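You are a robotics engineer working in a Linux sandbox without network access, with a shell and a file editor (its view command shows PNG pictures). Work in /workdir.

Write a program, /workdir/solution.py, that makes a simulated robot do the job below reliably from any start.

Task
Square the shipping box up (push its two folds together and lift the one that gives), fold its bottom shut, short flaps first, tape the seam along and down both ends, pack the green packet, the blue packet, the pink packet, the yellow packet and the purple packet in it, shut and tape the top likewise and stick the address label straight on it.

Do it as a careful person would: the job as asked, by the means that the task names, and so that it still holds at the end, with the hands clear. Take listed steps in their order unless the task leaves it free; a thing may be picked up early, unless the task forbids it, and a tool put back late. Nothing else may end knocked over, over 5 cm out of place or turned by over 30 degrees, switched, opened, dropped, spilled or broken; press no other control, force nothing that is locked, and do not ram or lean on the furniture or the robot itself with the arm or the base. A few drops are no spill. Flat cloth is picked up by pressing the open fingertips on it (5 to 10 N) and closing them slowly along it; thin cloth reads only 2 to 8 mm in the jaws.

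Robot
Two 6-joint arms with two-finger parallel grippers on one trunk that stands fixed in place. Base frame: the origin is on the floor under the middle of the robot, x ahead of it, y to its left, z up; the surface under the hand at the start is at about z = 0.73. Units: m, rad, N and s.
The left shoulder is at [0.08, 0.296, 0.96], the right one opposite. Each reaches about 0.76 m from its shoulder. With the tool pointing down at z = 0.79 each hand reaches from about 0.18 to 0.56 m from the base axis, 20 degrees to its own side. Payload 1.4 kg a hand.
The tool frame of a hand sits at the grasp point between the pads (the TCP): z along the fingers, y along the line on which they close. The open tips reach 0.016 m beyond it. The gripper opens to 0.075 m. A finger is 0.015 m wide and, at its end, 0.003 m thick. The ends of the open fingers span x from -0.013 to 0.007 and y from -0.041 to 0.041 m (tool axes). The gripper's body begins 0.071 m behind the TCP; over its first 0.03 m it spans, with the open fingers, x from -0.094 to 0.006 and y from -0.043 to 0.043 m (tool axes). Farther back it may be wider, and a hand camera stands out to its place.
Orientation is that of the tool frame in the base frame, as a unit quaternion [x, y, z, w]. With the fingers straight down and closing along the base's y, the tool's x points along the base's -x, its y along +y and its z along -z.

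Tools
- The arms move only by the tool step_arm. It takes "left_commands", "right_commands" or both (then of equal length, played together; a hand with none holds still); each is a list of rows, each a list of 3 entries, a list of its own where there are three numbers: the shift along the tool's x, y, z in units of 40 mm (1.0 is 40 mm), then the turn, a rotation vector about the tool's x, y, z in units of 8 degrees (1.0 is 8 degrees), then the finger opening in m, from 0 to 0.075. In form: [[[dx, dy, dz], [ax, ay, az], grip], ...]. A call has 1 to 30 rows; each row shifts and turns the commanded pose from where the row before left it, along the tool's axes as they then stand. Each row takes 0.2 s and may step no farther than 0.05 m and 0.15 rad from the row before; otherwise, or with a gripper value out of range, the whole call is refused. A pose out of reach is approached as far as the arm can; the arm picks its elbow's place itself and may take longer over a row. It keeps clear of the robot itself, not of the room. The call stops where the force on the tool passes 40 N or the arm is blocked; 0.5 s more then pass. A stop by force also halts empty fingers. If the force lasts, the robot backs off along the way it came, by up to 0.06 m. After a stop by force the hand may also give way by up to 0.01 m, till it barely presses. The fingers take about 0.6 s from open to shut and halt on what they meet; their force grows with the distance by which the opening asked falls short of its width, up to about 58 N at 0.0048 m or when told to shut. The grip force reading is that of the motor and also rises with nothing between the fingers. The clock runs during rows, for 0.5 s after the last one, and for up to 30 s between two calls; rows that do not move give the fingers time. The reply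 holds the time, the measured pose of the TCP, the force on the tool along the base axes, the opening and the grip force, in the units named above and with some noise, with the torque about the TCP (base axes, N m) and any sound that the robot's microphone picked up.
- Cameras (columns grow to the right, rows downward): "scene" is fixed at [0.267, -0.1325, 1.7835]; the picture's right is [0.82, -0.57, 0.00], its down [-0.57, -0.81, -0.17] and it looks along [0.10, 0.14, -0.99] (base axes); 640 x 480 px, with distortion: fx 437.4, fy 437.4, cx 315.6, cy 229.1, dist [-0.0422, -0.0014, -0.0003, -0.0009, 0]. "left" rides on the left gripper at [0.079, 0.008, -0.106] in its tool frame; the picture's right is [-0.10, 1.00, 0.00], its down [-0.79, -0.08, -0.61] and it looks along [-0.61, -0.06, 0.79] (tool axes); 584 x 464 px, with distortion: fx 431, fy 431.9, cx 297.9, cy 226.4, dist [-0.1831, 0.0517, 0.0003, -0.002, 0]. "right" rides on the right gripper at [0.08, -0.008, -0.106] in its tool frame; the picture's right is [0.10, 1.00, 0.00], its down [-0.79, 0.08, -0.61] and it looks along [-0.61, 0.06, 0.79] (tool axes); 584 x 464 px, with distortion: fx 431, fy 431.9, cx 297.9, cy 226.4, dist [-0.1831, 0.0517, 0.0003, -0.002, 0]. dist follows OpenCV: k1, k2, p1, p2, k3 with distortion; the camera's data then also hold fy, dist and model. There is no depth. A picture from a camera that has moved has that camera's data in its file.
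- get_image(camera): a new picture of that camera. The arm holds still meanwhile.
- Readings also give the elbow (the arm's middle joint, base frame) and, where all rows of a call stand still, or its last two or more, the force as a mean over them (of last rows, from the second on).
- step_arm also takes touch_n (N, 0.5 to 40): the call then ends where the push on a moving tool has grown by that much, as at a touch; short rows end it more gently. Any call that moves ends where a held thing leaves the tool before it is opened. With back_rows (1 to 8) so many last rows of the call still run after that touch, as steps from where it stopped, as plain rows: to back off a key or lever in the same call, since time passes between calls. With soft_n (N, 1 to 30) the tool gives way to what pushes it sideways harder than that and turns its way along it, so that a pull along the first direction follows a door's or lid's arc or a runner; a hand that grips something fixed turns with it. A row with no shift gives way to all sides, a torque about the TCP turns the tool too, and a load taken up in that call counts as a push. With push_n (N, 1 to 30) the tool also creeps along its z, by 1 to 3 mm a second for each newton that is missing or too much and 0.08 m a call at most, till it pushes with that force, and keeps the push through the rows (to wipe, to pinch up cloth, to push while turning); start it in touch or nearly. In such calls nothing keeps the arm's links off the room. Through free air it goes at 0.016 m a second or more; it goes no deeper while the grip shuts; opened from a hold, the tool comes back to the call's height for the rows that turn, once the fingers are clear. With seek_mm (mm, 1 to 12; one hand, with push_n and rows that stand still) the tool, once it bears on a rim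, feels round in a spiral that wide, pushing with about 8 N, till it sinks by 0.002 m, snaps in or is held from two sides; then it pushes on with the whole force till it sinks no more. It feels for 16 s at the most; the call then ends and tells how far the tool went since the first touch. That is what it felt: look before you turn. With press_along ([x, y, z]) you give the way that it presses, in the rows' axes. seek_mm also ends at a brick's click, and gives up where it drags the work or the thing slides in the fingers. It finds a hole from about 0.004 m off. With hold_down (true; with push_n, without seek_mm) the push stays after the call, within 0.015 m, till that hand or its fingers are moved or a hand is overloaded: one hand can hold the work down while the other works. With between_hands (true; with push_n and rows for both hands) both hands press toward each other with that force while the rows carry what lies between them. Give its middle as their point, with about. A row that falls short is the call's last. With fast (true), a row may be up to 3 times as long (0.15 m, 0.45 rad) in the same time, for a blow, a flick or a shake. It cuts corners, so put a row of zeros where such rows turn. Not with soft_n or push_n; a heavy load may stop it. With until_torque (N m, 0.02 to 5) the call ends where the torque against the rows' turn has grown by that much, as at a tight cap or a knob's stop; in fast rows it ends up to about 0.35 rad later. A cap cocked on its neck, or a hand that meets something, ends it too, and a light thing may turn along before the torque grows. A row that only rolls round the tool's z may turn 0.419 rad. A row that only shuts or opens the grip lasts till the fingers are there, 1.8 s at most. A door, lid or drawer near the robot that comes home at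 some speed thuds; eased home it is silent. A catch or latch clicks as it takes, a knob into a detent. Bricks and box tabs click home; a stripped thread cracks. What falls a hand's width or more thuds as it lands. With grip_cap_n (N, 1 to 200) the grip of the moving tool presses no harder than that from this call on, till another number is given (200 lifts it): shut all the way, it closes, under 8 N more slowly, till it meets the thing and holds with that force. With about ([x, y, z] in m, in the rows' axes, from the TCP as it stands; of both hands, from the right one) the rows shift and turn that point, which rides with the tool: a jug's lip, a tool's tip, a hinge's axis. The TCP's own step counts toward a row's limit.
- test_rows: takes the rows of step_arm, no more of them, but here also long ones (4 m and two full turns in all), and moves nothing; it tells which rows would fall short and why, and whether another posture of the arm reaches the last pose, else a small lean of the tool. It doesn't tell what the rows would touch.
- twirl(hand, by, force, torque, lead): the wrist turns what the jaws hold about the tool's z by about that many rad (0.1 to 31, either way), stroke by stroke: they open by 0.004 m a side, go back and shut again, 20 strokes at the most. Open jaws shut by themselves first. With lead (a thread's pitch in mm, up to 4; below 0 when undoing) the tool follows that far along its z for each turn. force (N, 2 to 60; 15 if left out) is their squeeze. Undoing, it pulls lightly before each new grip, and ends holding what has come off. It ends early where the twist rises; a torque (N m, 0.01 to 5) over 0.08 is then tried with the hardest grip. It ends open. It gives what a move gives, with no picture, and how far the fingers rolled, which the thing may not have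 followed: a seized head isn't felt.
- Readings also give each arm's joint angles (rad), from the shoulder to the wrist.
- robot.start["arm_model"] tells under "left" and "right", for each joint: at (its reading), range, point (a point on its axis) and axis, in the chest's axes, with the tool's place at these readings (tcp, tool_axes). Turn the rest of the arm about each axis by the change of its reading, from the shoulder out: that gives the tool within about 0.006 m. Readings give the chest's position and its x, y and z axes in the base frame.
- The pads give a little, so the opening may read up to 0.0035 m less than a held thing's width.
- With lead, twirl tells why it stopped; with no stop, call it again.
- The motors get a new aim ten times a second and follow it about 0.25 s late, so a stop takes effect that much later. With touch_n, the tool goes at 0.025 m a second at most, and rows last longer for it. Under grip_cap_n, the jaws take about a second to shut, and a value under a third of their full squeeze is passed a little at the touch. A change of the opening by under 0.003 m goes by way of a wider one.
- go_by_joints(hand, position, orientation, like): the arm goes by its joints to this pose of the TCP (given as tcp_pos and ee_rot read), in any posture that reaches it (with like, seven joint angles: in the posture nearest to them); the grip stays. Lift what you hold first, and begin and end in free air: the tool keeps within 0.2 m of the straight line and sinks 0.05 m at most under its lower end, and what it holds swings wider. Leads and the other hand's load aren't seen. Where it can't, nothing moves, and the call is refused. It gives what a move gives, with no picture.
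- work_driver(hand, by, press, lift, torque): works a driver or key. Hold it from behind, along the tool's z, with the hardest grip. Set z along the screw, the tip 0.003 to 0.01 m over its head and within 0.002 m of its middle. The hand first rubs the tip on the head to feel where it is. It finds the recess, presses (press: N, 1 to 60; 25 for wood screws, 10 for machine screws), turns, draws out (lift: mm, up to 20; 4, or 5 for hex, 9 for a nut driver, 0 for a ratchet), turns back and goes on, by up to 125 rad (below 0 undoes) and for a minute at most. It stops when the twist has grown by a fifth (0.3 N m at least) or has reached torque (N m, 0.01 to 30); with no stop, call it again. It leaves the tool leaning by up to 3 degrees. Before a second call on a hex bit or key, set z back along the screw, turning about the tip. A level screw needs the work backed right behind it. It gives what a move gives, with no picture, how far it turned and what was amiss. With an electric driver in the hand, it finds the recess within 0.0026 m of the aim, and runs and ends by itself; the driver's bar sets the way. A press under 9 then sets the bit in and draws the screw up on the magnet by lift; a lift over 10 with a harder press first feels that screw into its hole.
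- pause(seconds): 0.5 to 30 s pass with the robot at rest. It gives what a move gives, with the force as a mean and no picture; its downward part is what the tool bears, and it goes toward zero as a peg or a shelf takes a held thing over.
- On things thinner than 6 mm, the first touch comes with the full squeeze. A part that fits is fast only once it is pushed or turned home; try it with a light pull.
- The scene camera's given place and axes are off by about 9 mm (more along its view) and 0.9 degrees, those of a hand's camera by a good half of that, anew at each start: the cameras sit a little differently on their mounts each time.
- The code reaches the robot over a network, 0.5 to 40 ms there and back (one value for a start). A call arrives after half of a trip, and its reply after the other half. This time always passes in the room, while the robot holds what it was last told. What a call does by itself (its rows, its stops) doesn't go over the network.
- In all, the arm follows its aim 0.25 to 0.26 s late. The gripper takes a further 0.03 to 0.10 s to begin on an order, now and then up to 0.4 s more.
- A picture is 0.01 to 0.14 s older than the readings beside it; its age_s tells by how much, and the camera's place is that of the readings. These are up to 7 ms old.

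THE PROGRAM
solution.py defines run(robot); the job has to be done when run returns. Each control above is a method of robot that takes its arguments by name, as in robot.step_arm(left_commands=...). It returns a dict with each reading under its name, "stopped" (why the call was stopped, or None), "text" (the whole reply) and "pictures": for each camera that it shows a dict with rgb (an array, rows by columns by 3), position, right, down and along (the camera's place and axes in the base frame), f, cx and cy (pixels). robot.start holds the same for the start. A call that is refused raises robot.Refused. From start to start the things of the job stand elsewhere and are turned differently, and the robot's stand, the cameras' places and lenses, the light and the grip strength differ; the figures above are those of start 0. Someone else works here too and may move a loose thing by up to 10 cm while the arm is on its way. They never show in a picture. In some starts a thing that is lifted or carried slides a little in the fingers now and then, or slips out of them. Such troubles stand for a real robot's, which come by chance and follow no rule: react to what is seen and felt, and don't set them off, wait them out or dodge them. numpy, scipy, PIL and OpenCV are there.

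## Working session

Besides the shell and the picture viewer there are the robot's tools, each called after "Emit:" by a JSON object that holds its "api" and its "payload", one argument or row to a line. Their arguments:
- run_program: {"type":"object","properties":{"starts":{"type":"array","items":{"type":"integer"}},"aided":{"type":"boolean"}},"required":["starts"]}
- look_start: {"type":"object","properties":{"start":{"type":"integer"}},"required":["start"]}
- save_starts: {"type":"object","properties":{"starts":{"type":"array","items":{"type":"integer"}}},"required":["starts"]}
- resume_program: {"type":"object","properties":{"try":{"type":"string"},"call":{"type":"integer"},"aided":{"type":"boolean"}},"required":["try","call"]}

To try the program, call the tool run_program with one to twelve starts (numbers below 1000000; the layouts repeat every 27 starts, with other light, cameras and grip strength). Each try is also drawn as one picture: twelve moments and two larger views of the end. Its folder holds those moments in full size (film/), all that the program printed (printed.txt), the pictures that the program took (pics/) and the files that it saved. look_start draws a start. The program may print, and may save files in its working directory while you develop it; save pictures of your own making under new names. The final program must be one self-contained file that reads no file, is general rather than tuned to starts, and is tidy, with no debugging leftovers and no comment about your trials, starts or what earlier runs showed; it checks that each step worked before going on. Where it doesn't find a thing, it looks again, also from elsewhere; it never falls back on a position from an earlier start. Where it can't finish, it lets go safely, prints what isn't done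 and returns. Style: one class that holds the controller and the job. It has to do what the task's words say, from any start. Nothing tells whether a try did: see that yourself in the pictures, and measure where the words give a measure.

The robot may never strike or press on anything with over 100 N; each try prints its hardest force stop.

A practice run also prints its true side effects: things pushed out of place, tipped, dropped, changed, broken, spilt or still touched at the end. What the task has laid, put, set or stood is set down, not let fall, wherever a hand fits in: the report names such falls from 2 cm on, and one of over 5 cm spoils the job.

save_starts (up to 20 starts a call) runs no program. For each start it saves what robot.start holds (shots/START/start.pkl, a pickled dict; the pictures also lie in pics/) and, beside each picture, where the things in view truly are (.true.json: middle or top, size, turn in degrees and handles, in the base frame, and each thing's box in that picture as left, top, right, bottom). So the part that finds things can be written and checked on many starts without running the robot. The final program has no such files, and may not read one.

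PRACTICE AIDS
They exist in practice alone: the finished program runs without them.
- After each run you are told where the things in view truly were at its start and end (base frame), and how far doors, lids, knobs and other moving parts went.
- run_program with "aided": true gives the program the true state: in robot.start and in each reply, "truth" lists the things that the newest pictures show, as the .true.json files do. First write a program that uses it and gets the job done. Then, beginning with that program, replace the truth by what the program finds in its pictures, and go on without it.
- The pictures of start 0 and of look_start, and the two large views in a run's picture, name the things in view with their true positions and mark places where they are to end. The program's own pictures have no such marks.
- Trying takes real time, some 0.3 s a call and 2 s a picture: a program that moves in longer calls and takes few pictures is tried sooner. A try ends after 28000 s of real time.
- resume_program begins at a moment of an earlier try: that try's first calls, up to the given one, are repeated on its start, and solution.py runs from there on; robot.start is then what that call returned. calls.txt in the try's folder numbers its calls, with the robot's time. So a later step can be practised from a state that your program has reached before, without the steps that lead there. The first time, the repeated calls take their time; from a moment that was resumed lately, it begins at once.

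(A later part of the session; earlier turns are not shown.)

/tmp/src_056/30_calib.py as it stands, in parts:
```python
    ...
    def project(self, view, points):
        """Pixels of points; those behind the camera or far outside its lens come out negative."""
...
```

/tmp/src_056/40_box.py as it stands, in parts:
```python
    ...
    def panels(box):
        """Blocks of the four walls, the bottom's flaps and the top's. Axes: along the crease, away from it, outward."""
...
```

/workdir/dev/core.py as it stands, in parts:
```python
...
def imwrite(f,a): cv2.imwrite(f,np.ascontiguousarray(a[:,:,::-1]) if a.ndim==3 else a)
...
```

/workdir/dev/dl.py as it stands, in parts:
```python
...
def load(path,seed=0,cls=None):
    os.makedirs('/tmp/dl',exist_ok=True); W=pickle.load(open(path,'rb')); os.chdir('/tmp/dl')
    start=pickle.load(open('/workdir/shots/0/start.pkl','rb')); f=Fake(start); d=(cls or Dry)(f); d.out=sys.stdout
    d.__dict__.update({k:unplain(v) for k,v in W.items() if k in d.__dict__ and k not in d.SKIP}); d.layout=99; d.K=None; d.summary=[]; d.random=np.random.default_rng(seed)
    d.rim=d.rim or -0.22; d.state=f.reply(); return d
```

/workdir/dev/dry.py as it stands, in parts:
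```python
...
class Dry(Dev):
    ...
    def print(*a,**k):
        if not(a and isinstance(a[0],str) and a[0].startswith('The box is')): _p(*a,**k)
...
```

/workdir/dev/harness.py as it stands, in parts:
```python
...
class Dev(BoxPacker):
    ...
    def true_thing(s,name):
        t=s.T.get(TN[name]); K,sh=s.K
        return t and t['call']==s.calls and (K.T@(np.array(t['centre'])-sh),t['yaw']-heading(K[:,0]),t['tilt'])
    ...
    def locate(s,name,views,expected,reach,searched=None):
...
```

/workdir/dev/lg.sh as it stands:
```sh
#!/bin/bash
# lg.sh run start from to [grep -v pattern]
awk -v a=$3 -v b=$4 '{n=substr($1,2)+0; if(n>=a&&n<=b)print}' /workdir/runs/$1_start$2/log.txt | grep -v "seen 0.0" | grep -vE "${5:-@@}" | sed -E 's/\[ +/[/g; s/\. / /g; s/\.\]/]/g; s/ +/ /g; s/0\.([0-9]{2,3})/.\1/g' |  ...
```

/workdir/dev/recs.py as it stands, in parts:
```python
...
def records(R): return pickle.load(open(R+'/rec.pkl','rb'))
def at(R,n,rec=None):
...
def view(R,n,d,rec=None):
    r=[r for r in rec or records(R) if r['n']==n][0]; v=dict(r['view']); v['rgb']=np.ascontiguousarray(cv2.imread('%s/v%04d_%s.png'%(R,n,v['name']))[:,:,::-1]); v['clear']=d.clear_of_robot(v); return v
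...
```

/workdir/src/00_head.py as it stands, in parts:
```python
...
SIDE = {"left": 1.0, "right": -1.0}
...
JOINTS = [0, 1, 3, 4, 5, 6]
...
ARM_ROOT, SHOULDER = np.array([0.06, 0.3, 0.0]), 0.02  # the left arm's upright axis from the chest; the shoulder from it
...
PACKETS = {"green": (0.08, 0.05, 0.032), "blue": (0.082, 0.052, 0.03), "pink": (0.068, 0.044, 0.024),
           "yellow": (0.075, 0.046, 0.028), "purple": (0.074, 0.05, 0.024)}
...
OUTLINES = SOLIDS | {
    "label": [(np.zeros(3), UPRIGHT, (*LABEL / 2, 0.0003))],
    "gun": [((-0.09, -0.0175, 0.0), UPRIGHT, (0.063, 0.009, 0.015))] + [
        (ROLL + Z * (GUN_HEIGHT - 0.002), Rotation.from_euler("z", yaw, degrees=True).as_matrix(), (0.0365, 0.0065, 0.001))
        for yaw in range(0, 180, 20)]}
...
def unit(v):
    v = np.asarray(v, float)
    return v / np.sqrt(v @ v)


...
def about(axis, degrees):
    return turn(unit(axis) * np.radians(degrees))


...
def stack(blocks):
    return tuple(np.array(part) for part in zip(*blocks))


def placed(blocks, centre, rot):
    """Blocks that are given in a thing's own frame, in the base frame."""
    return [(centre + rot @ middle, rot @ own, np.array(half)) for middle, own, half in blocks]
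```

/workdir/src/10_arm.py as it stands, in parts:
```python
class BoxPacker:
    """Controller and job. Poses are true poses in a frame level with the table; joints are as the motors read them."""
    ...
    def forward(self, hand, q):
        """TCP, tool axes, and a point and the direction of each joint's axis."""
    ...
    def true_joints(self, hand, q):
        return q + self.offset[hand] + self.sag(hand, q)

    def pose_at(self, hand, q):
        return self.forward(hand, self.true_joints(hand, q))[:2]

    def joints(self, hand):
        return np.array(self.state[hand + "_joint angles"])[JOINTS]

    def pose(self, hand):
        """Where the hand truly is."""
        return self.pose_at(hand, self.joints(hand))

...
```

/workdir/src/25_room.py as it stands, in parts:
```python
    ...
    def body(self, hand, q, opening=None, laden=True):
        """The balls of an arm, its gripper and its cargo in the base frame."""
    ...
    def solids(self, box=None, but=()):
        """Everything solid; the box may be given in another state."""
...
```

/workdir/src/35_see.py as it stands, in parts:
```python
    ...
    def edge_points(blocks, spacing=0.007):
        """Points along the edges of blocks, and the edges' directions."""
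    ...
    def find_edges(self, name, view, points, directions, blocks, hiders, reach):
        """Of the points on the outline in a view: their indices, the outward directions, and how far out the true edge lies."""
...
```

View /workdir/v/m.png

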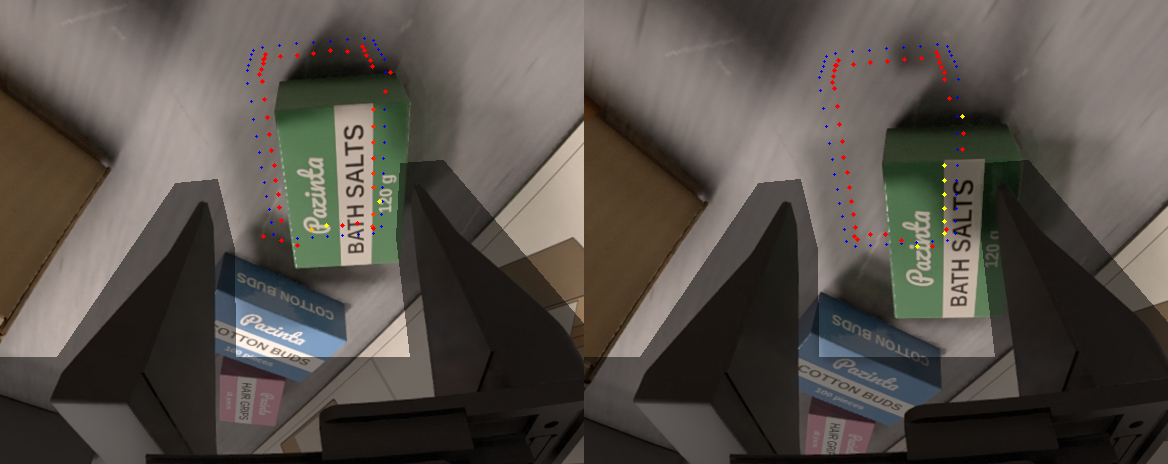

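```bash
cd /workdir; cat > /tmp/t1.py <<'EOF'
exec(open('/workdir/dev/recs.py').read())
R='/workdir/runs/060_start109'; rec=records(R)
for r in rec[267:325]:
    if 'left_joint angles' in r['reply']:
        s=r['snap']; q=np.array(r['reply']['left_joint angles'])
        print(r['n'],r['name'][:6],r['reply']['clock'],q,'aim-q',(s['aim']['left']-q[JOINTS]).round(2),'F',r['reply']['left_ft_force'],len(r['kw'].get('left_commands',[])),(r['reply']['stopped'] or '')[:50])
print(s['offset'], s['fixed'][-2])
print(rec[272]['kw'])
EOF
python3 /tmp/t1.py; head -3 runs/060_start109/log.txt | cut -c1-300; grep -E "edge|frame" runs/060_start109/log.txt | cut -c1-300
```

```text
269 step_a 700.3 [ 0.216  1.15   0.     0.688  1.147  1.52  -0.785] aim-q [-0.    0.05 -0.07  0.05 -0.02 -0.01] F [-11.9, 2.8, -1.1] 13 
271 pause 701.4 [ 0.216  1.159  0.     0.684  1.164  1.518 -0.785] aim-q [-0.    0.04 -0.07  0.03 -0.01 -0.01] F [-13.9, 2.8, -0.9] 0 
273 step_a 704.0 [ 0.225  1.269  0.     0.529  1.121  1.553 -0.789] aim-q [ 0.    0.09 -0.05  0.03 -0.05 -0.01] F [-16.0, 3.9, 7.2] 5 
274 step_a 704.9 [ 0.227  1.295  0.     0.578  1.127  1.578 -0.798] aim-q [-0.    0.06 -0.1   0.03 -0.07 -0.  ] F [11.3, -2.8, -1.3] 3 stopped in row 1 (left hand): the force on the too
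275 step_a 706.6 [ 0.225  1.279  0.     0.578  1.115  1.573 -0.796] aim-q [ 0.    0.02  0.    0.01  0.01 -0.  ] F [8.9, -2.1, -1.7] 5 
276 step_a 707.8 [ 0.223  1.225  0.     0.562  1.173  1.566 -0.798] aim-q [ 0.    0.05 -0.06  0.04  0.01  0.  ] F [-21.9, 5.4, -2.9] 3 
277 go_by_ 708.6 [ 0.225  1.25   0.     0.592  1.173  1.569 -0.798] aim-q [ 0.    0.02 -0.09  0.04  0.01  0.  ] F [11.1, -2.3, -1.5] 0 stopped (left hand): the force on the tool passed 
278 go_by_ 709.4 [ 0.225  1.25   0.     0.592  1.169  1.569 -0.798] aim-q [ 0.    0.02 -0.09  0.04  0.01  0.  ] F [12.4, -2.6, -1.3] 0 
279 go_by_ 710.2 [ 0.227  1.236  0.     0.522  1.185  1.574 -0.796] aim-q [-0.    0.04 -0.02  0.03  0.01 -0.  ] F [1.5, -1.1, 2.6] 0 
280 step_a 713.5 [-0.443 -0.51   0.     1.885  1.14   1.553 -0.003] aim-q [-0.01 -0.    0.03 -0.05  0.01  0.01] F [1.5, -0.5, 3.6] 14 
281 step_a 714.3 [-0.445 -0.511  0.     1.885  1.119  1.555  0.003] aim-q [-0.01 -0.    0.03 -0.03  0.01  0.  ] F [1.6, 0.3, 4.2] 0 
283 step_a 727.8 [ 0.211  1.162  0.     0.635  1.169  1.536 -0.763] aim-q [ 0.01  0.06 -0.05  0.04 -0.02 -0.01] F [-11.9, 3.0, -0.2] 13 
285 pause 728.9 [ 0.213  1.196  0.     0.621  1.189  1.531 -0.764] aim-q [ 0.    0.02 -0.04  0.02 -0.01 -0.01] F [-12.3, 2.9, -1.1] 0 
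287 step_a 731.6 [ 0.215  1.199  0.     0.642  1.178  1.536 -0.764] aim-q [ 0.   -0.02 -0.01  0.    0.   -0.  ] F [10.2, -2.2, -0.7] 5 
288 step_a 732.7 [ 0.215  1.18   0.     0.55   1.201  1.536 -0.764] aim-q [ 0.    0.04 -0.03  0.09  0.   -0.  ] F [-14.4, 3.3, -2.6] 3 
289 step_a 735.9 [-0.436 -0.506  0.     1.89   1.121  1.583  0.01 ] aim-q [-0.02 -0.01  0.02 -0.03 -0.   -0.  ] F [0.9, -0.2, 3.1] 13 
290 step_a 736.6 [-0.436 -0.508  0.     1.887  1.114  1.583  0.01 ] aim-q [-0.02 -0.    0.03 -0.02 -0.   -0.  ] F [2.4, 1.2, 4.0] 0 
292 step_a 751.5 [ 0.222  1.182  0.     0.583  1.197  1.548 -0.796] aim-q [ 0.01  0.04 -0.    0.02 -0.01 -0.  ] F [-8.3, 2.7, 1.8] 14 
294 pause 752.5 [ 0.222  1.201  0.     0.6    1.208  1.545 -0.796] aim-q [ 0.01  0.02 -0.02  0.01 -0.01 -0.  ] F [-12.8, 2.4, -0.3] 0 
296 step_a 755.4 [ 0.222  1.218  0.     0.597  1.227  1.546 -0.798] aim-q [ 0.   -0.03  0.02 -0.01 -0.   -0.01] F [10.7, -2.0, -0.5] 5 
297 step_a 756.7 [ 0.222  1.178  0.     0.553  1.197  1.546 -0.799] aim-q [ 0.    0.05 -0.07  0.12 -0.   -0.  ] F [-21.1, 4.4, -3.8] 3 
298 step_a 757.5 [ 0.208  1.176  0.     0.56   1.189  1.546 -0.794] aim-q [-0.66 -1.69  1.35 -0.1   0.03  0.8 ] F [-0.6, 0.0, 1.6] 13 stopped in row 2 (left hand): the force on the too
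299 step_a 759.2 [ 0.211  1.176  0.     0.567  1.189  1.546 -0.792] aim-q [-0.    0.   -0.01  0.    0.   -0.  ] F [3.4, -1.0, 2.3] 5 
300 step_a 760.0 [ 0.211  1.173  0.     0.59   1.19   1.546 -0.792] aim-q [-0.    0.   -0.03  0.    0.   -0.  ] F [-12.4, 3.4, -0.7] 1 
301 go_by_ 760.7 [ 0.208  1.171  0.     0.581  1.19   1.546 -0.792] aim-q [-0.    0.01 -0.02  0.    0.   -0.  ] F [-10.1, 2.6, -1.7] 0 
302 go_by_ 761.5 [ 0.208  1.168  0.     0.571  1.187  1.546 -0.792] aim-q [-0.    0.01 -0.01  0.01  0.   -0.  ] F [-6.8, 1.4, -0.9] 0 
303 step_a 764.8 [-0.45  -0.496  0.     1.894  1.108  1.573 -0.002] aim-q [-0.01 -0.02  0.02 -0.02  0.01  0.01] F [2.8, 0.5, 4.3] 13 
304 step_a 765.5 [-0.452 -0.496  0.     1.881  1.107  1.574 -0.002] aim-q [-0.   -0.02  0.03 -0.02  0.    0.01] F [2.7, -0.4, 3.7] 0 
306 step_a 778.3 [ 0.215  1.164  0.     0.639  1.164  1.525 -0.785] aim-q [ 0.01  0.04 -0.02  0.02 -0.01 -0.  ] F [-11.5, 2.9, 0.0] 13 
308 pause 779.4 [ 0.216  1.178  0.     0.646  1.178  1.524 -0.785] aim-q [ 0.01  0.02 -0.02  0.01 -0.01 -0.  ] F [-12.8, 2.9, -0.5] 0 
310 step_a 781.9 [ 0.209  1.182  0.     0.661  1.185  1.522 -0.794] aim-q [ 0.   -0.02 -0.    0.   -0.01  0.  ] F [11.4, -2.3, -0.3] 5 
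311 step_a 783.0 [ 0.209  1.162  0.     0.578  1.215  1.52  -0.794] aim-q [ 0.    0.03 -0.03  0.06 -0.    0.  ] F [-13.8, 2.4, -2.1] 3 
312 step_a 786.3 [-0.443 -0.504  0.     1.881  1.126  1.573  0.002] aim-q [-0.01 -0.01  0.03 -0.03  0.01  0.  ] F [-0.6, -1.1, 3.4] 13 
313 step_a 787.0 [-0.443 -0.504  0.     1.888  1.108  1.573  0.002] aim-q [-0.01 -0.01  0.02 -0.02  0.01  0.  ] F [1.5, -0.5, 3.5] 0 
315 step_a 801.0 [ 0.218  1.187  0.     0.578  1.197  1.538 -0.768] aim-q [ 0.01  0.03  0.02  0.01 -0.02 -0.01] F [-11.8, 3.0, 1.6] 13 
317 pause 802.1 [ 0.222  1.203  0.     0.59   1.196  1.534 -0.773] aim-q [ 0.    0.01  0.01  0.01 -0.01 -0.01] F [-13.5, 2.5, -0.4] 0 
319 step_a 803.4 [ 0.222  1.23   0.     0.688  1.098  1.562 -0.77 ] aim-q [ 0.    0.02  0.05 -0.06 -0.04 -0.01] F [1.0, 1.4, 3.4] 4 
320 step_a 806.6 [ 0.22   1.246  0.     0.717  1.038  1.527 -0.775] aim-q [ 0.    0.    0.02  0.   -0.01 -0.  ] F [0.8, 0.3, 1.7] 3 
321 step_a 808.1 [ 0.22   1.257  0.     0.693  1.033  1.524 -0.775] aim-q [ 0.01  0.    0.01 -0.   -0.01 -0.01] F [-8.4, 1.6, 0.3] 5 
322 step_a 809.4 [ 0.218  1.215  0.     0.648  1.148  1.525 -0.78 ] aim-q [ 0.   -0.02 -0.01  0.01 -0.   -0.  ] F [-6.5, 1.5, -1.8] 4 
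323 step_a 812.8 [-0.459 -0.492  0.     1.885  1.098  1.564 -0.014] aim-q [ 0.   -0.02  0.03 -0.01  0.01  0.02] F [2.2, 0.5, 4.5] 14 
324 step_a 813.5 [-0.461 -0.497  0.     1.892  1.098  1.564 -0.012] aim-q [ 0.01 -0.02  0.02 -0.01  0.01  0.02] F [2.1, 0.1, 4.4] 0 
{'left': array([-0.056,  0.009, -0.005,  0.102,  0.026, -0.001]), 'right': array([ 0.058, -0.002, -0.005, -0.062, -0.016,  0.012])} (array([0.726, 0.169, 0.876]), array([[ 0.865, -0.06 ,  0.498],
       [ 0.052,  0.998,  0.03 ],
       [-0.499,  0.   ,  0.867]]), array([0.003, 0.33 , 0.17 ]))
{'left_commands': [[[-0.02999016075691554, 0.022473945378623735, 0.2326432405278802], [0.008803354774280044, 0.02566781630352941, 0.023108181236141584], 0.07200000000000001], [[-0.05655492766297742, 0.0321108700168374, 0.23593703678782327], [0.002706839850753872, -0.009953333797125407, 0.026970173318623183], 0.07200000000000001], [[-0.04879163108068364, 0.024976710461918905, 0.23604450972348517], [0.0027216570344952345, -0.009889911407030667, 0.026970571826858077], 0.07200000000000001], [[-0.0893710522181342, 0.07279183536376221, 0.24751970616248528], [-0.09294006363176213, -0.09562638456404347, 0.03543045293654058], 0.07200000000000001], [[-0.007749885249851046, -0.011724087260104306, 0.23247903895502317], [-0.0007545289458403094, -0.005845485582732982, 0.026912045993099085], 0.07200000000000001]]}
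#0 STEP 0 finding the things t=0 cpu=0
#1   calibrate 2.6 |l [0.267 0.401 1.068] e[-1.  1. -2.] 0.2d F[-0. -0.  1.] g75.1/0 |r [ 0.267 -0.402  1.071] e[-2. -2.  1.] 0.5d F[ 1.  0. -1.] g75.2/0  
#3   calibrate 6.3 |l [0.289 0.403 1.08 ] e[-3. -3. -3.] 0.5d F[0. 0. 0.] g75.1/0  
#58 edge 0.200 leaflet [0.641 0.164 0.729] box [0.351 0.121 0.736] 4 {'label': [0.43, -0.17], 'gun': [0.39, 0.43], 'green': [0.55, 0.25], 'blue': [0.57, 0.14], 'pink': [0.6, 0.06], 'yellow': [0.56, -0.08], 'purple': [0.23, -0.16]}
#58 frame yaw -3.5 errors [0.2 1.3 0.5 0.3 0.4 0.3 1. ]
```

```bash
cd /workdir; cat > /tmp/t1.py <<'EOF'
exec(open('/workdir/dev/recs.py').read())
R='/workdir/runs/060_start109'; rec=records(R); ims=[]
for n in (272,286,295,309,318):
    d=at(R,n,rec); v=view(R,n,d,rec)
    t=d.true_thing('green'); pose=(t[0],about(Z,t[1]))
    f=BoxPacker.locate(d,'green',[v],pose,0.06)
    print(n,v['place'],'green',f.sure,(f.pose[0]-t[0])*1000, v['q'])
    im=v['rgb'][:,:,::-1].copy()
    for b in d.panels(d.box)+[x for k in ('green','blue','pink') for x in placed(OUTLINES[k],*(pose if k=='green' else d.things[k]))]+[d.fixed[-2]]:
        for p in d.project(v,d.edge_points([b],0.004)[0]): cv2.circle(im,tuple(p.astype(int)),1,(0,0,255),-1)
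    ims.append(im)
cv2.imwrite('/workdir/v/m.png',np.vstack([np.hstack(ims[:2]),np.hstack(ims[2:4])]))
EOF
python3 /tmp/t1.py
```

```text
272 [0.494 0.324 0.913] green True [16.107 -8.138  0.   ] [ 0.216  1.159  0.684  1.164  1.518 -0.785]
286 [0.496 0.324 0.912] green True [ 37.905 -18.853   0.   ] [ 0.213  1.196  0.621  1.189  1.531 -0.764]
295 [0.5   0.323 0.916] green True [ 40.54  -19.687   0.   ] [ 0.222  1.201  0.6    1.208  1.545 -0.796]
309 [0.497 0.324 0.914] green True [ 31.705 -16.22    0.   ] [ 0.216  1.178  0.646  1.178  1.524 -0.785]
318 [0.5   0.32  0.915] green True [ 51.096 -26.557   0.   ] [ 0.222  1.203  0.59   1.196  1.534 -0.773]
```

View /workdir/v/m.png

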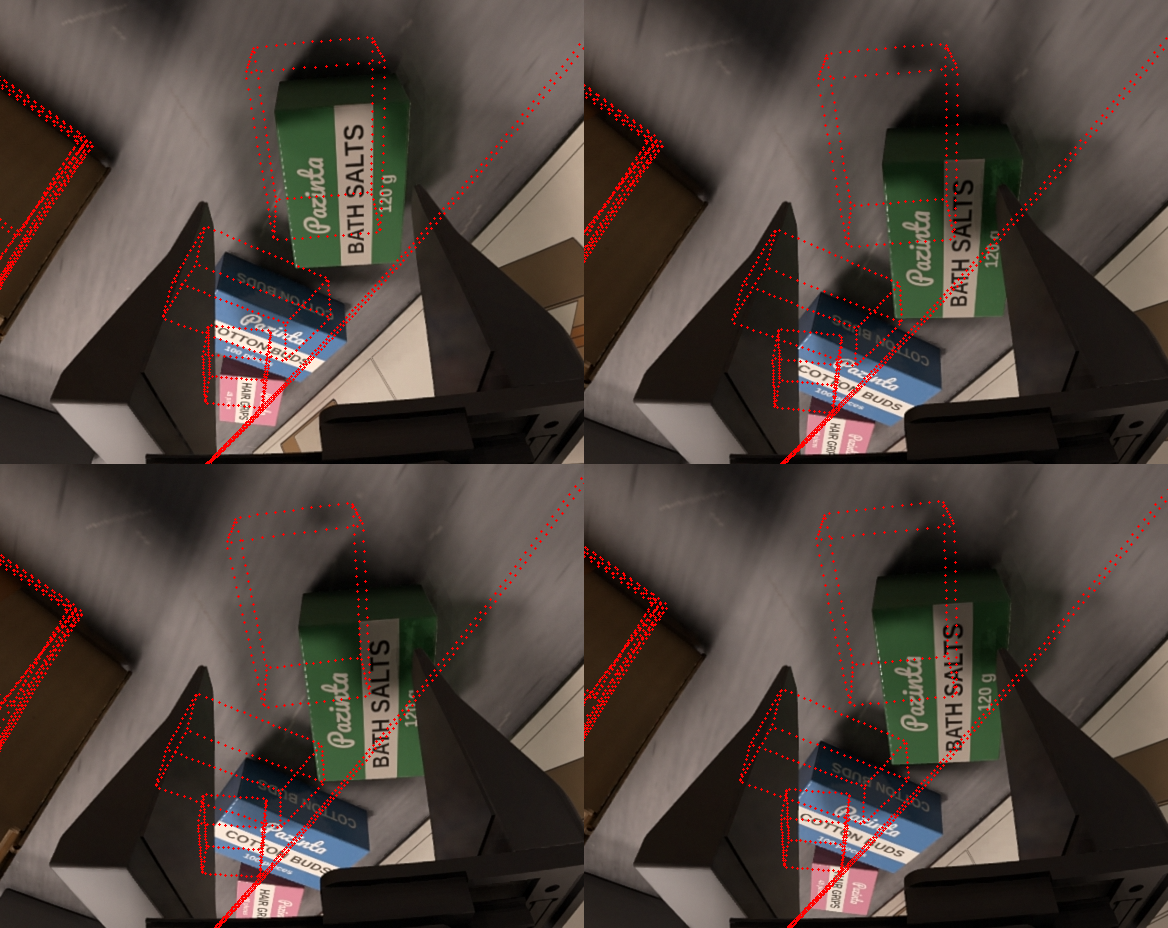

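```bash
cd /workdir; cat > /tmp/t1.py <<'EOF'
import glob,re,pickle,numpy as np
exec(open('/workdir/dev/recs.py').read())
rows=[]
for R in sorted(glob.glob('/workdir/runs/05[4-9]_*')+glob.glob('/workdir/runs/06*')):
    try: rec={r['n']:r for r in records(R)}
    except Exception: continue
    last={}
    for l in open(R+'/log.txt'):
        m=re.match(r'#(\d+)\s+see (\w+) 2 \S+ SURE .* err \[(.*?)\]',l)
        if m and m[2] in PACKETS: last[int(m[1]),m[2]]=np.array([float(x) for x in m[3].split()])
    for (n,name),e in last.items():
        v=rec[n].get('view')
        if v and v['q'] is not None:
            h=v['name']; s=rec[n]['snap']; u=unit((v['place']-ARM_ROOT*[1,SIDE[h],1])*[1,1,0])
            rows.append((v['q'][2],R[-12:],n,h[0],name,v['q'],e@u,np.linalg.norm(e),s['offset'][h],s['aim'][h]-v['q']))
rows.sort(key=lambda r:r[0])
for r in rows[:45]: print('%.2f'%r[0],r[1],r[2],r[3],r[4][:2],r[5].round(2),'rad %.0f all %.0f'%r[6:8],'off',r[8][1:4].round(2),'aim-q',r[9][1:4].round(2))
print(len(rows),[ (a,np.round(np.mean([r[6] for r in rows if a<=r[0]<a+.3]),1),np.round(np.max([r[7] for r in rows if a<=r[0]<a+.3]),1)) for a in np.arange(0.7,2,.3)])
EOF
python3 /tmp/t1.py; python3 -c "
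import pickle;s=pickle.load(open('shots/0/start.pkl','rb'));print(s['arm_model']['left'])"
```

```text
0.47 s/056_start3 338 l ye [ 0.48  1.38  0.48  0.52  1.48 -0.11] rad 1 all 1 off [-0.    0.01  0.01] aim-q [-0.04  0.05 -0.03]
0.48 /059_start20 446 l ye [0.42 1.42 0.48 0.58 1.65 1.56] rad -19 all 33 off [-0.01 -0.01 -0.09] aim-q [-0.03  0.07 -0.05]
0.50 s/055_start9 271 l bl [0.12 1.31 0.5  1.2  1.33 1.78] rad 1 all 2 off [ 0.   -0.01  0.02] aim-q [-0.02  0.05 -0.02]
0.50 /057_start17 267 l pi [ 0.31  1.37  0.5   0.64  0.96 -0.7 ] rad 3 all 3 off [0.01 0.   0.04] aim-q [-0.02  0.03 -0.02]
0.50 /057_start17 278 l pi [ 0.32  1.36  0.5   0.62  1.04 -0.6 ] rad 5 all 5 off [0.01 0.   0.04] aim-q [-0.02  0.05 -0.03]
0.50 /056_start22 203 l gr [-0.13  1.35  0.5   0.76  0.8  -0.93] rad 0 all 1 off [-0.    0.   -0.05] aim-q [ 0.01  0.01 -0.  ]
0.52 s/056_start0 247 l bl [0.19 1.27 0.52 0.85 1.62 0.2 ] rad 1 all 1 off [-0.    0.    0.03] aim-q [ 0.01  0.   -0.01]
0.52 s/057_start2 215 l gr [ 0.07  1.32  0.52  0.96  1.84 -1.93] rad 0 all 0 off [-0.   -0.    0.03] aim-q [ 0.01 -0.01  0.  ]
0.53 s/056_start3 329 r ye [ 0.28  1.26  0.53  1.1   1.27 -1.73] rad 0 all 3 off [-0.    0.01 -0.01] aim-q [-0.    0.04 -0.03]
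0.53 /057_start17 241 r bl [ 0.64  1.33  0.53  0.55  1.25 -0.33] rad 5 all 7 off [ 0.    0.01 -0.01] aim-q [ 0.02 -0.02 -0.01]
0.53 s/057_start2 322 l ye [0.56 1.3  0.53 0.76 2.11 0.78] rad 1 all 1 off [-0.   -0.    0.03] aim-q [ 0.    0.02 -0.02]
0.54 /057_start17 293 l ye [0.56 1.4  0.54 0.22 1.62 0.2 ] rad 4 all 4 off [0.01 0.   0.04] aim-q [ 0.01  0.   -0.02]
0.54 /056_start13 320 l gr [-0.04  1.25  0.54  1.24  1.58 -1.55] rad -1 all 1 off [-0.01 -0.   -0.  ] aim-q [ 0.01 -0.01  0.  ]
0.55 060_start114 290 r ye [ 0.18  1.31  0.55  0.66  0.98 -0.71] rad 1 all 5 off [-0.   -0.    0.01] aim-q [ 0.01  0.01 -0.01]
0.55 s/056_start3 279 l bl [0.11 1.25 0.55 1.21 1.6  1.66] rad -1 all 1 off [-0.    0.01  0.01] aim-q [ 0.01 -0.01  0.01]
0.55 s/055_start0 218 l gr [-0.05  1.24  0.55  1.03  1.23 -0.86] rad 1 all 1 off [-0.    0.    0.03] aim-q [ 0.03 -0.04  0.02]
0.55 060_start125 237 l bl [ 0.27  1.31  0.55  0.99  1.82 -1.89] rad 2 all 2 off [0.01 0.   0.04] aim-q [-0.02  0.03 -0.02]
0.56 /056_start22 238 l bl [ 0.25  1.24  0.56  1.27  1.58 -1.48] rad 0 all 2 off [-0.    0.   -0.05] aim-q [ 0.04 -0.04  0.02]
0.56 s/057_start2 232 l bl [0.22 1.29 0.56 0.68 2.01 0.61] rad 0 all 1 off [-0.   -0.    0.03] aim-q [ 0.01 -0.01  0.01]
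0.57 /057_start13 241 l pi [ 0.3   1.27  0.57  0.81  1.56 -0.07] rad -1 all 1 off [-0.01  0.   -0.01] aim-q [ 0.01 -0.01 -0.  ]
0.57 s/056_start3 296 l pi [0.49 1.29 0.57 0.7  1.98 0.56] rad 3 all 3 off [-0.    0.01  0.01] aim-q [ 0.02 -0.01  0.  ]
0.57 060_start112 251 r pi [ 0.52  1.23  0.57  1.27  1.46 -0.8 ] rad 2 all 3 off [ 0.   -0.01 -0.05] aim-q [ 0.01  0.02 -0.01]
0.57 s/057_start2 258 r pi [-0.08  1.29  0.57  1.02  1.36  1.82] rad 1 all 1 off [-0.   -0.01 -0.  ] aim-q [ 0.04 -0.06  0.02]
0.57 /057_start22 249 l pi [0.4  1.33 0.57 0.52 1.83 0.3 ] rad 6 all 6 off [-0.01  0.   -0.04] aim-q [ 0.01 -0.   -0.01]
0.57 s/056_start3 262 l gr [-0.1   1.24  0.57  1.23  1.62  1.59] rad -1 all 1 off [-0.    0.01  0.01] aim-q [ 0.03 -0.05  0.03]
0.58 /057_start22 206 l gr [-0.11  1.32  0.58  0.72  0.82 -0.93] rad 1 all 1 off [-0.01  0.   -0.04] aim-q [ 0.04 -0.07  0.04]
0.58 s/055_start9 233 l gr [-0.01  1.23  0.58  1.22  1.63  1.59] rad -1 all 1 off [ 0.   -0.01  0.02] aim-q [ 0.04 -0.06  0.03]
0.58 060_start128 642 l ye [0.44 1.39 0.58 0.41 1.7  1.72] rad 9 all 9 off [-0.01 -0.01 -0.09] aim-q [ 0.03  0.   -0.02]
0.58 /059_start20 458 l ye [ 0.51  1.37  0.58  0.59  1.51 -1.79] rad 9 all 10 off [-0.01 -0.01 -0.09] aim-q [ 0.   -0.03  0.01]
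0.58 060_start120 280 r ye [0.46 1.33 0.58 0.44 1.94 0.42] rad 2 all 2 off [0. 0. 0.] aim-q [ 0.01 -0.   -0.01]
0.58 /056_start17 207 l gr [0.1  1.26 0.58 0.74 1.79 0.39] rad -0 all 1 off [0.01 0.   0.03] aim-q [ 0.04 -0.07  0.03]
0.58 /056_start17 259 l pi [ 0.31  1.31  0.58  0.59  0.96 -0.73] rad 0 all 0 off [0.01 0.   0.03] aim-q [ 0.03 -0.04  0.03]
0.59 s/056_start0 230 l gr [-0.06  1.23  0.59  0.99  1.18 -0.86] rad 1 all 1 off [-0.    0.    0.03] aim-q [ 0.02 -0.02  0.01]
0.59 s/056_start5 276 l pi [0.2  1.24 0.59 1.2  1.51 0.79] rad -1 all 1 off [ 0. -0. -0.] aim-q [ 0.01 -0.01  0.  ]
0.59 060_start112 223 l bl [0.39 1.3  0.59 0.74 2.27 0.85] rad 0 all 2 off [-0.   -0.   -0.03] aim-q [ 0.01 -0.   -0.01]
0.59 060_start116 207 l gr [-0.03  1.23  0.59  1.23  1.54  1.59] rad 5 all 5 off [-0.01  0.01  0.05] aim-q [ 0.01 -0.01  0.  ]
0.59 060_start128 669 l ye [ 0.48  1.24  0.59  1.03  1.5  -1.87] rad 6 all 7 off [-0.01 -0.01 -0.09] aim-q [ 0.01  0.04 -0.02]
0.59 /057_start17 206 l gr [0.11 1.25 0.59 0.72 1.8  0.37] rad 1 all 2 off [0.01 0.   0.04] aim-q [ 0.02 -0.03  0.01]
0.59 060_start114 235 l gr [ 0.04  1.22  0.6   1.25  1.6  -1.61] rad -1 all 1 off [-0.01  0.01 -0.07] aim-q [ 0.    0.01 -0.01]
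0.60 /056_start17 350 r ye [0.45 1.31 0.6  0.43 1.81 0.18] rad 51 all 52 off [ 0.    0.01 -0.01] aim-q [ 0.03 -0.04  0.01]
0.60 060_start109 295 l gr [ 0.22  1.2   0.6   1.21  1.54 -0.8 ] rad 39 all 44 off [ 0.01 -0.01  0.1 ] aim-q [ 0.02 -0.02  0.01]
0.60 060_start114 273 l pi [ 0.28  1.32  0.6   0.65  0.96 -0.82] rad 3 all 4 off [-0.01  0.01 -0.07] aim-q [ 0.01 -0.01 -0.  ]
0.60 060_start120 215 l gr [-0.09  1.27  0.6   1.01  1.34  1.9 ] rad -1 all 1 off [ 0. -0. -0.] aim-q [ 0.02 -0.03  0.  ]
0.60 s/055_start9 592 r ye [ 0.44  1.3   0.6   0.8   1.91 -1.32] rad 0 all 0 off [-0.    0.   -0.02] aim-q [ 0.02 -0.   -0.  ]
0.60 s/057_start2 249 r pi [ 0.17  1.27  0.6   0.79  1.17 -0.58] rad -1 all 1 off [-0.   -0.01 -0.  ] aim-q [ 0.02 -0.01 -0.01]
191 [(np.float64(0.7), np.float64(3.3), np.float64(45.6)), (np.float64(1.0), np.float64(2.2), np.float64(33.5)), (np.float64(1.3), np.float64(-1.8), np.float64(31.2)), (np.float64(1.6), np.float64(1.8), np.float64(19.5)), (np.float64(1.9000000000000001), np.float64(-0.1), np.float64(10.0))]
{'at': [0.18797, 0.10577, 0.0, 1.5961, 1.43763, 1.57167, 0.18675], 'range': [[-2.58309, 3.01942], [-1.53589, 2.05949], [0.0, 0.0], [0.03491, 3.05433], [-1.53589, 1.53589], [0.03491, 3.10669], [-2.05949, 2.05949]], 'point': [[0.06, 0.3, -0.0409], [0.0796, 0.2962, 0.0], [0.0796, 0.2962, 0.0], [0.107, 0.291, 0.2625], [0.3533, 0.2442, 0.29], [0.3923, 0.2368, 0.2161], [0.3536, 0.2442, 0.1807]], 'axis': [[0.0, 0.0, -1.0], [0.1869, 0.9824, 0.0], [0.0, 0.0, 0.0], [0.1869, 0.9824, 0.0], [0.1869, 0.9824, 0.0], [0.9824, -0.1869, 0.0021], [-0.0023, -0.0005, 1.0]], 'slides': [False, False, False, False, False, False, False], 'tcp': [0.3099, 0.2443, 0.0496], 'tool_axes': [[-1.0, 0.0012, -0.0023], [0.0012, 1.0, 0.0005], [0.0023, 0.0005, -1.0]]}
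```

```bash
cd /workdir; cat > /tmp/t1.py <<'EOF'
exec(open('/workdir/dev/recs.py').read())
R='/workdir/runs/060_start109'; rec=records(R); ims=[]
for n in (270,316):
    d=at(R,n,rec); v=view(R,n,d,rec)
    im=cv2.resize((255*(v['rgb']/255)**0.6).astype('u1')[:,:,::-1],None,fx=3,fy=3,interpolation=cv2.INTER_CUBIC)
    B=d.body('left',d.joints('left'))
    tcp,rot,pts,sp=d.forward('left',d.true_joints('left',d.joints('left')))
    for p in d.project(v,np.vstack([pts,tcp])): cv2.circle(im,tuple((p*3+1).astype(int)),5,(0,255,0),-1)
    for p in d.project(v,B[:,:3]): cv2.circle(im,tuple((p*3+1).astype(int)),1,(0,0,255),-1)
    for p in d.project(v,d.edge_points([d.fixed[-2]],0.01)[0]): cv2.circle(im,tuple((p*3+1).astype(int)),1,(255,0,0),-1)
    ims.append(im[0:1100,150:1100])
cv2.imwrite('/workdir/v/m.png',np.hstack(ims))
EOF
python3 /tmp/t1.py;  W=200 dev/lg.sh 060 109 314 326
```

```text
#314 see box 1 0.0 SURE merit 2.13 seen 1.00 off [0 -0 0] err [-1 2 0] rot[0 0 -1] skew 90/92
#314 see green 1 0.0 no merit .38 seen .97 off [-12 -11 0] err [20 -27 0] 1
#314 see green 1 .01 SURE merit 2.27 seen 1.00 off [-32 16 0] err [-0 -0 0] 0
#314 T box [.343 .092 .782] d[1 -2 -0] rot[-0 -0 1] skew 92 1 0 1 1
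#314 PLACE green left held 0 .46 [2.652 3.741 7.523 0 .013 17.441 36.703 11.081 -0 -.014]
#314 PLACE green right held 0 .48 [4.266 -.995 -5.442 -0 .01 23.946 -6.968 -1.624 -.05 -.012]
#314 PLACE green left held 2 .56 [1.897 2.026 2.23 0 .004 1.404 2.408 11.284 -.001 .004]
#314 APPROACH grasp green left .99 [1.83 -.49 .44]
#315 travel 801.0 |l [.557 .248 .822] e[9 1 14] 2.6d F[-0 -0 -4] g72.1/1 
#319 grasp 803.4 |l [.547 .252 .775] e[-1 4 12] 2.0d F[1 -1 -5] g72.0/0 
#319 T box [.343 .092 .782] d[1 -2 0] rot[0 0 1] skew 92 1 0 1 1
#320 grasp 806.6 |l [.55 .247 .759] e[2 -1 -4] 0.4d F[-0 -0 1] g32.0/20 
#320 T box [.343 .092 .782] d[1 -2 0] rot[0 0 1] skew 92 1 0 1 1
#320 SETBACK the fingers have missed the green packet grasp < fetch < pack
#320 RECOVER True False
#321 recover 808.1 |l [.555 .246 .758] e[6 -1 -0] 1.0d F[-0 0 -0] g39.6/0 |r [.281 -.393 1.086] e[-2 -2 2] 1.0d F[0 0 -0] g60.0/0 
#321 T box [.343 .092 .782] d[1 -2 0] rot[0 0 1] skew 92 1 0 1 1
#322 back_off 809.4 |l [.548 .248 .792] e[-1 0 -4] 0.4d F[-0 -0 2] g39.6/0 
#322 T box [.343 .092 .782] d[1 -2 0] rot[0 0 1] skew 92 1 0 1 1
#323 travel 812.8 |l [.239 .409 1.063] e[2 3 3] 0.6d F[0 0 -1] g39.6/0 
#324 travel 813.5 |r [.28 -.391 1.079] e[-2 -1 -1] 0.3d F[0 0 -1] g60.0/0 
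#325 see box 1 0.0 SURE merit 2.15 seen 1.00 off [0 0 0] err [-1 2 -0] rot[-0 -0 -1] skew 90/92
#325 see green 1 0.0 no merit 1.27 seen 1.00 off [14 -10 0] err [7 5 -9] -1
#325 see green 1 .01 no merit 1.61 seen 1.00 off [11 -15 0] err [4 -0 -9] -8
#325 see green 1 0.5 no merit 1.66 seen 1.00 off [11 -15 0] err [4 -0 -9] -8
#325 see green 1 0.5 SURE merit 2.84 seen 1.00 off [6 -15 0] err [-0 -1 0] 0
#325 see green 1 0.5 no merit 1.41 seen .98 off [-2 -29 0] err [-9 -15 15] 2
#325 T box [.343 .092 .782] d[1 -2 0] rot[0 0 1] skew 92 1 0 1 1
#325 PLACE green left held 0 .56 [2.899 1.351 .267 0 .003 2.674 27.804 11.01 .016 .04 ]
#325 PLACE green right held 0 .51 [3.884 -3.45 1.677 -0 .001 26.9 1.265 -5.192 .003 .024]
#325 SETBACK the green packet is out of reach drag < drag < choose_pick < pack
#325 RECOVER False False
#326 recover 822.6 |l [.239 .411 1.062] e[2 3 1] 0.2d F[-0 -0 1] g47.7/0 |r [.279 -.392 1.08 ] e[-2 -1 1] 0.4d F[1 -0 -1] g68.0/0 
#326 T box [.343 .092 .782] d[1 -2 0] rot[0 0 1] skew 92 1 0 1 1
```

View /workdir/v/m.png

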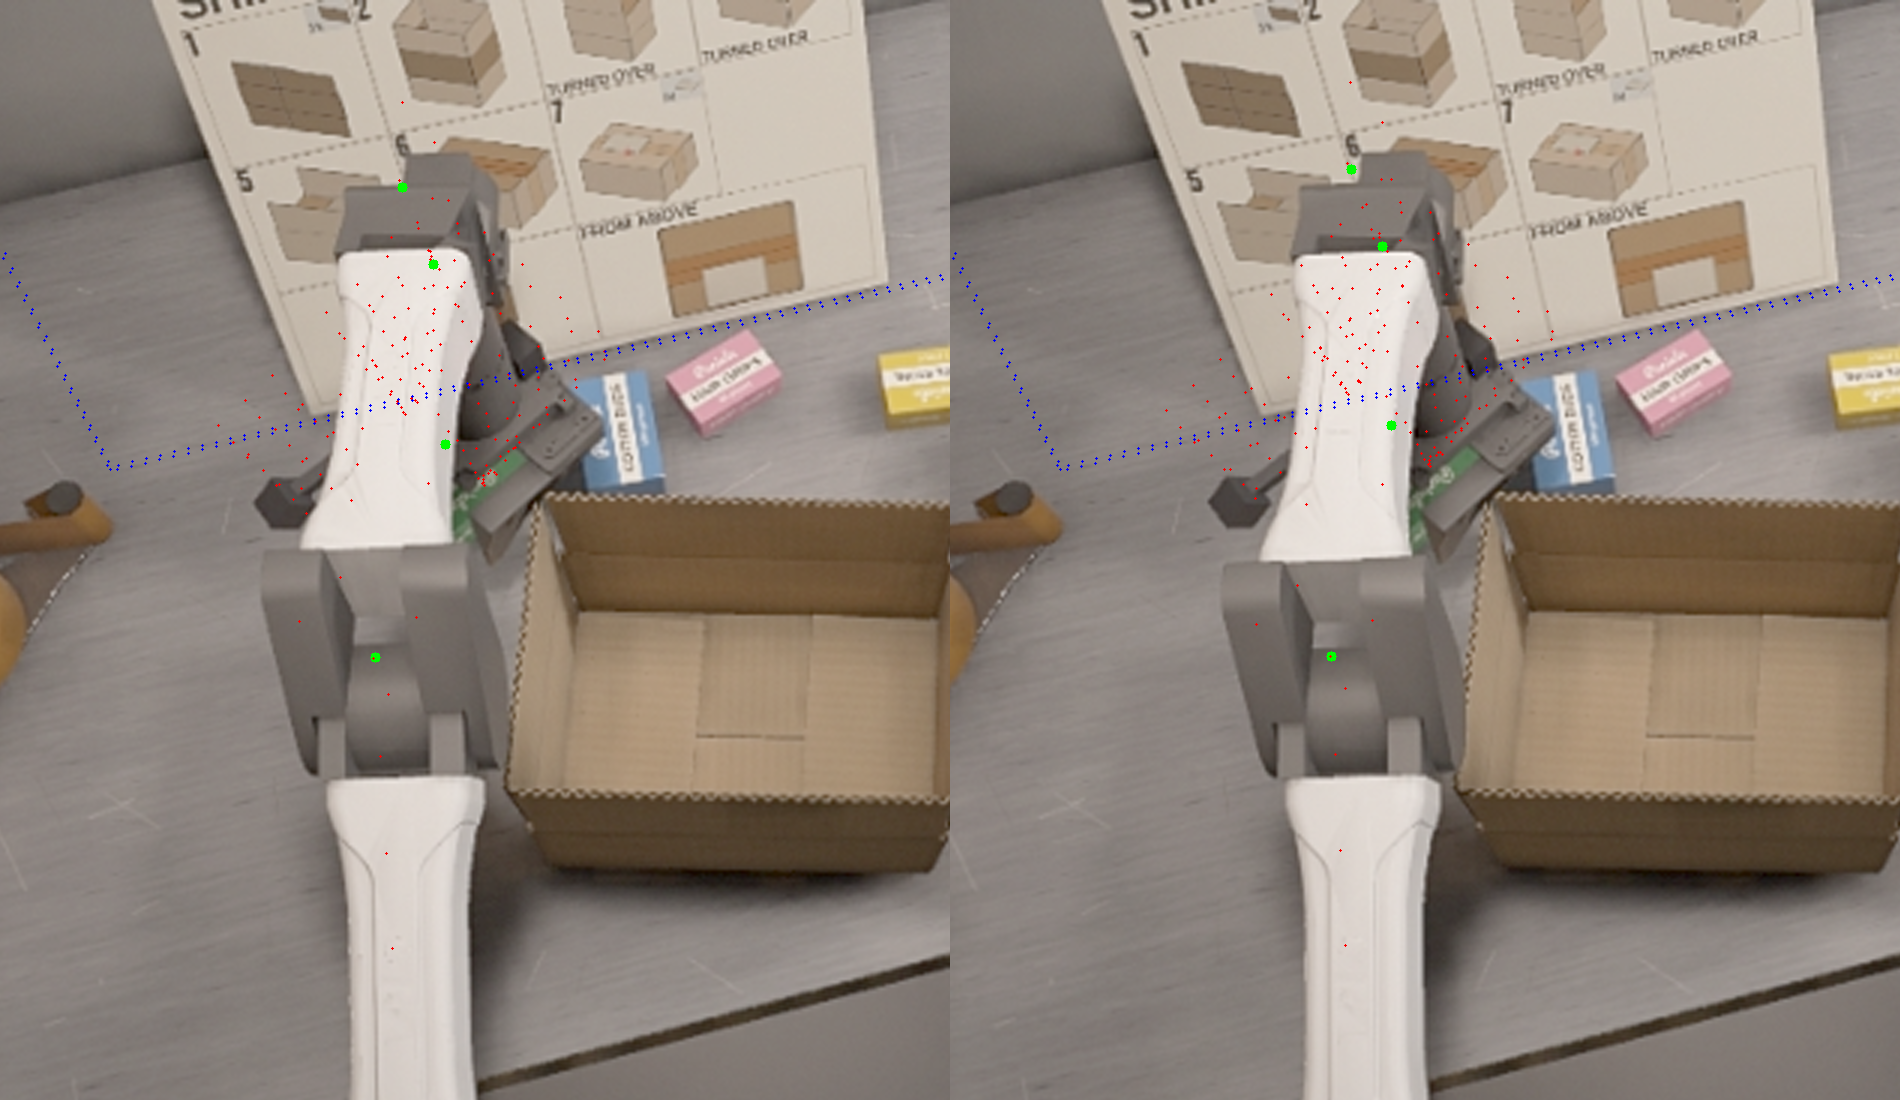

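```bash
cd /workdir; sed -n '/def camera_pose/,/def look/p' src/30_calib.py; cat > /tmp/t1.py <<'EOF'
exec(open('/workdir/dev/recs.py').read())
from scipy.optimize import least_squares
R='/workdir/runs/060_start109'; rec=records(R)
for n in (272,286,295,309,318):
    d=at(R,n,rec); v=view(R,n,d,rec); q=v['q']
    t=d.true_thing('green'); poses={'green':(t[0],about(Z,t[1])),'blue':d.things['blue'],'pink':d.things['pink']}
    def cam(dq):
        p,Rr=d.pose_at('left',q+np.r_[dq[0],dq[1:4],0,0]); e,l=d.mount['left']; return p+Rr@e,Rr@l
    f=BoxPacker.locate(d,'green',[v],poses['green'],0.06); e=np.linalg.norm(f.pose[0]-t[0])
    out=[]
    for start in ([0,0,e/0.33,0],[0,0,0,e/0.31],[0,0,e/.66,e/.62]):
      dq=np.array(start,float)
      for reach in (0.016,0.012,0.008,0.006,0.004,0.004,0.004):
        w=dict(v); w['place'],w['rot']=cam(dq); P=[];U=[];N=[];W=[]
        for name,blocks in [(k,placed(OUTLINES[k],*p)) for k,p in poses.items()]+[('box',d.panels(d.box))]:
            pts,dirs=d.edge_points(blocks); i,sd,off,ww=d.find_edges(name,w,pts,dirs,stack(blocks),stack(d.solids(but=[name])),reach)
            if len(i): a=d.project(w,pts[i]+sd*off[:,None]); b=d.project(w,pts[i]+sd*(off[:,None]+0.001)); P.append(pts[i]);U.append(a);N.append((b-a)/np.linalg.norm(b-a,axis=1)[:,None]);W.append(ww)
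        P,U,N,W=map(np.concatenate,(P,U,N,W))
        def res(x):
            w['place'],w['rot']=cam(x); return ((d.project(w,P)-U)*N).sum(1)*W
        r=least_squares(res,dq,loss='soft_l1',f_scale=2); dq=r.x
      out.append((-(W*(np.abs(r.fun)<3)).sum(),dq.round(3)))
    b=min(out,key=lambda o:o[0]); print(n,q[1:4],'dq',b[1],'real',(q[1:4]+b[1][1:]).round(3),round(-b[0]))
EOF
python3 /tmp/t1.py
```

```text
    def camera_pose(self, name, q=None):
        place, rot = self.mount[name]
        if name == "scene":
            return place, rot
        tcp, tool = self.pose_at(name, self.joints(name) if q is None else q)
        return tcp + tool @ place, tool @ rot

    def look(self, name):
272 [1.159 0.684 1.164] dq [-0.007  0.055 -0.086  0.103] real [1.214 0.598 1.267] 66
286 [1.196 0.621 1.189] dq [-0.007  0.055 -0.018  0.104] real [1.251 0.603 1.293] 56
295 [1.201 0.6   1.208] dq [-0.007  0.064 -0.032  0.122] real [1.265 0.568 1.33 ] 60
309 [1.178 0.646 1.178] dq [-0.008  0.056 -0.04   0.108] real [1.234 0.606 1.286] 59
318 [1.203 0.59  1.196] dq [-0.01   0.389 -0.664  0.468] real [ 1.592 -0.074  1.664] 47
```

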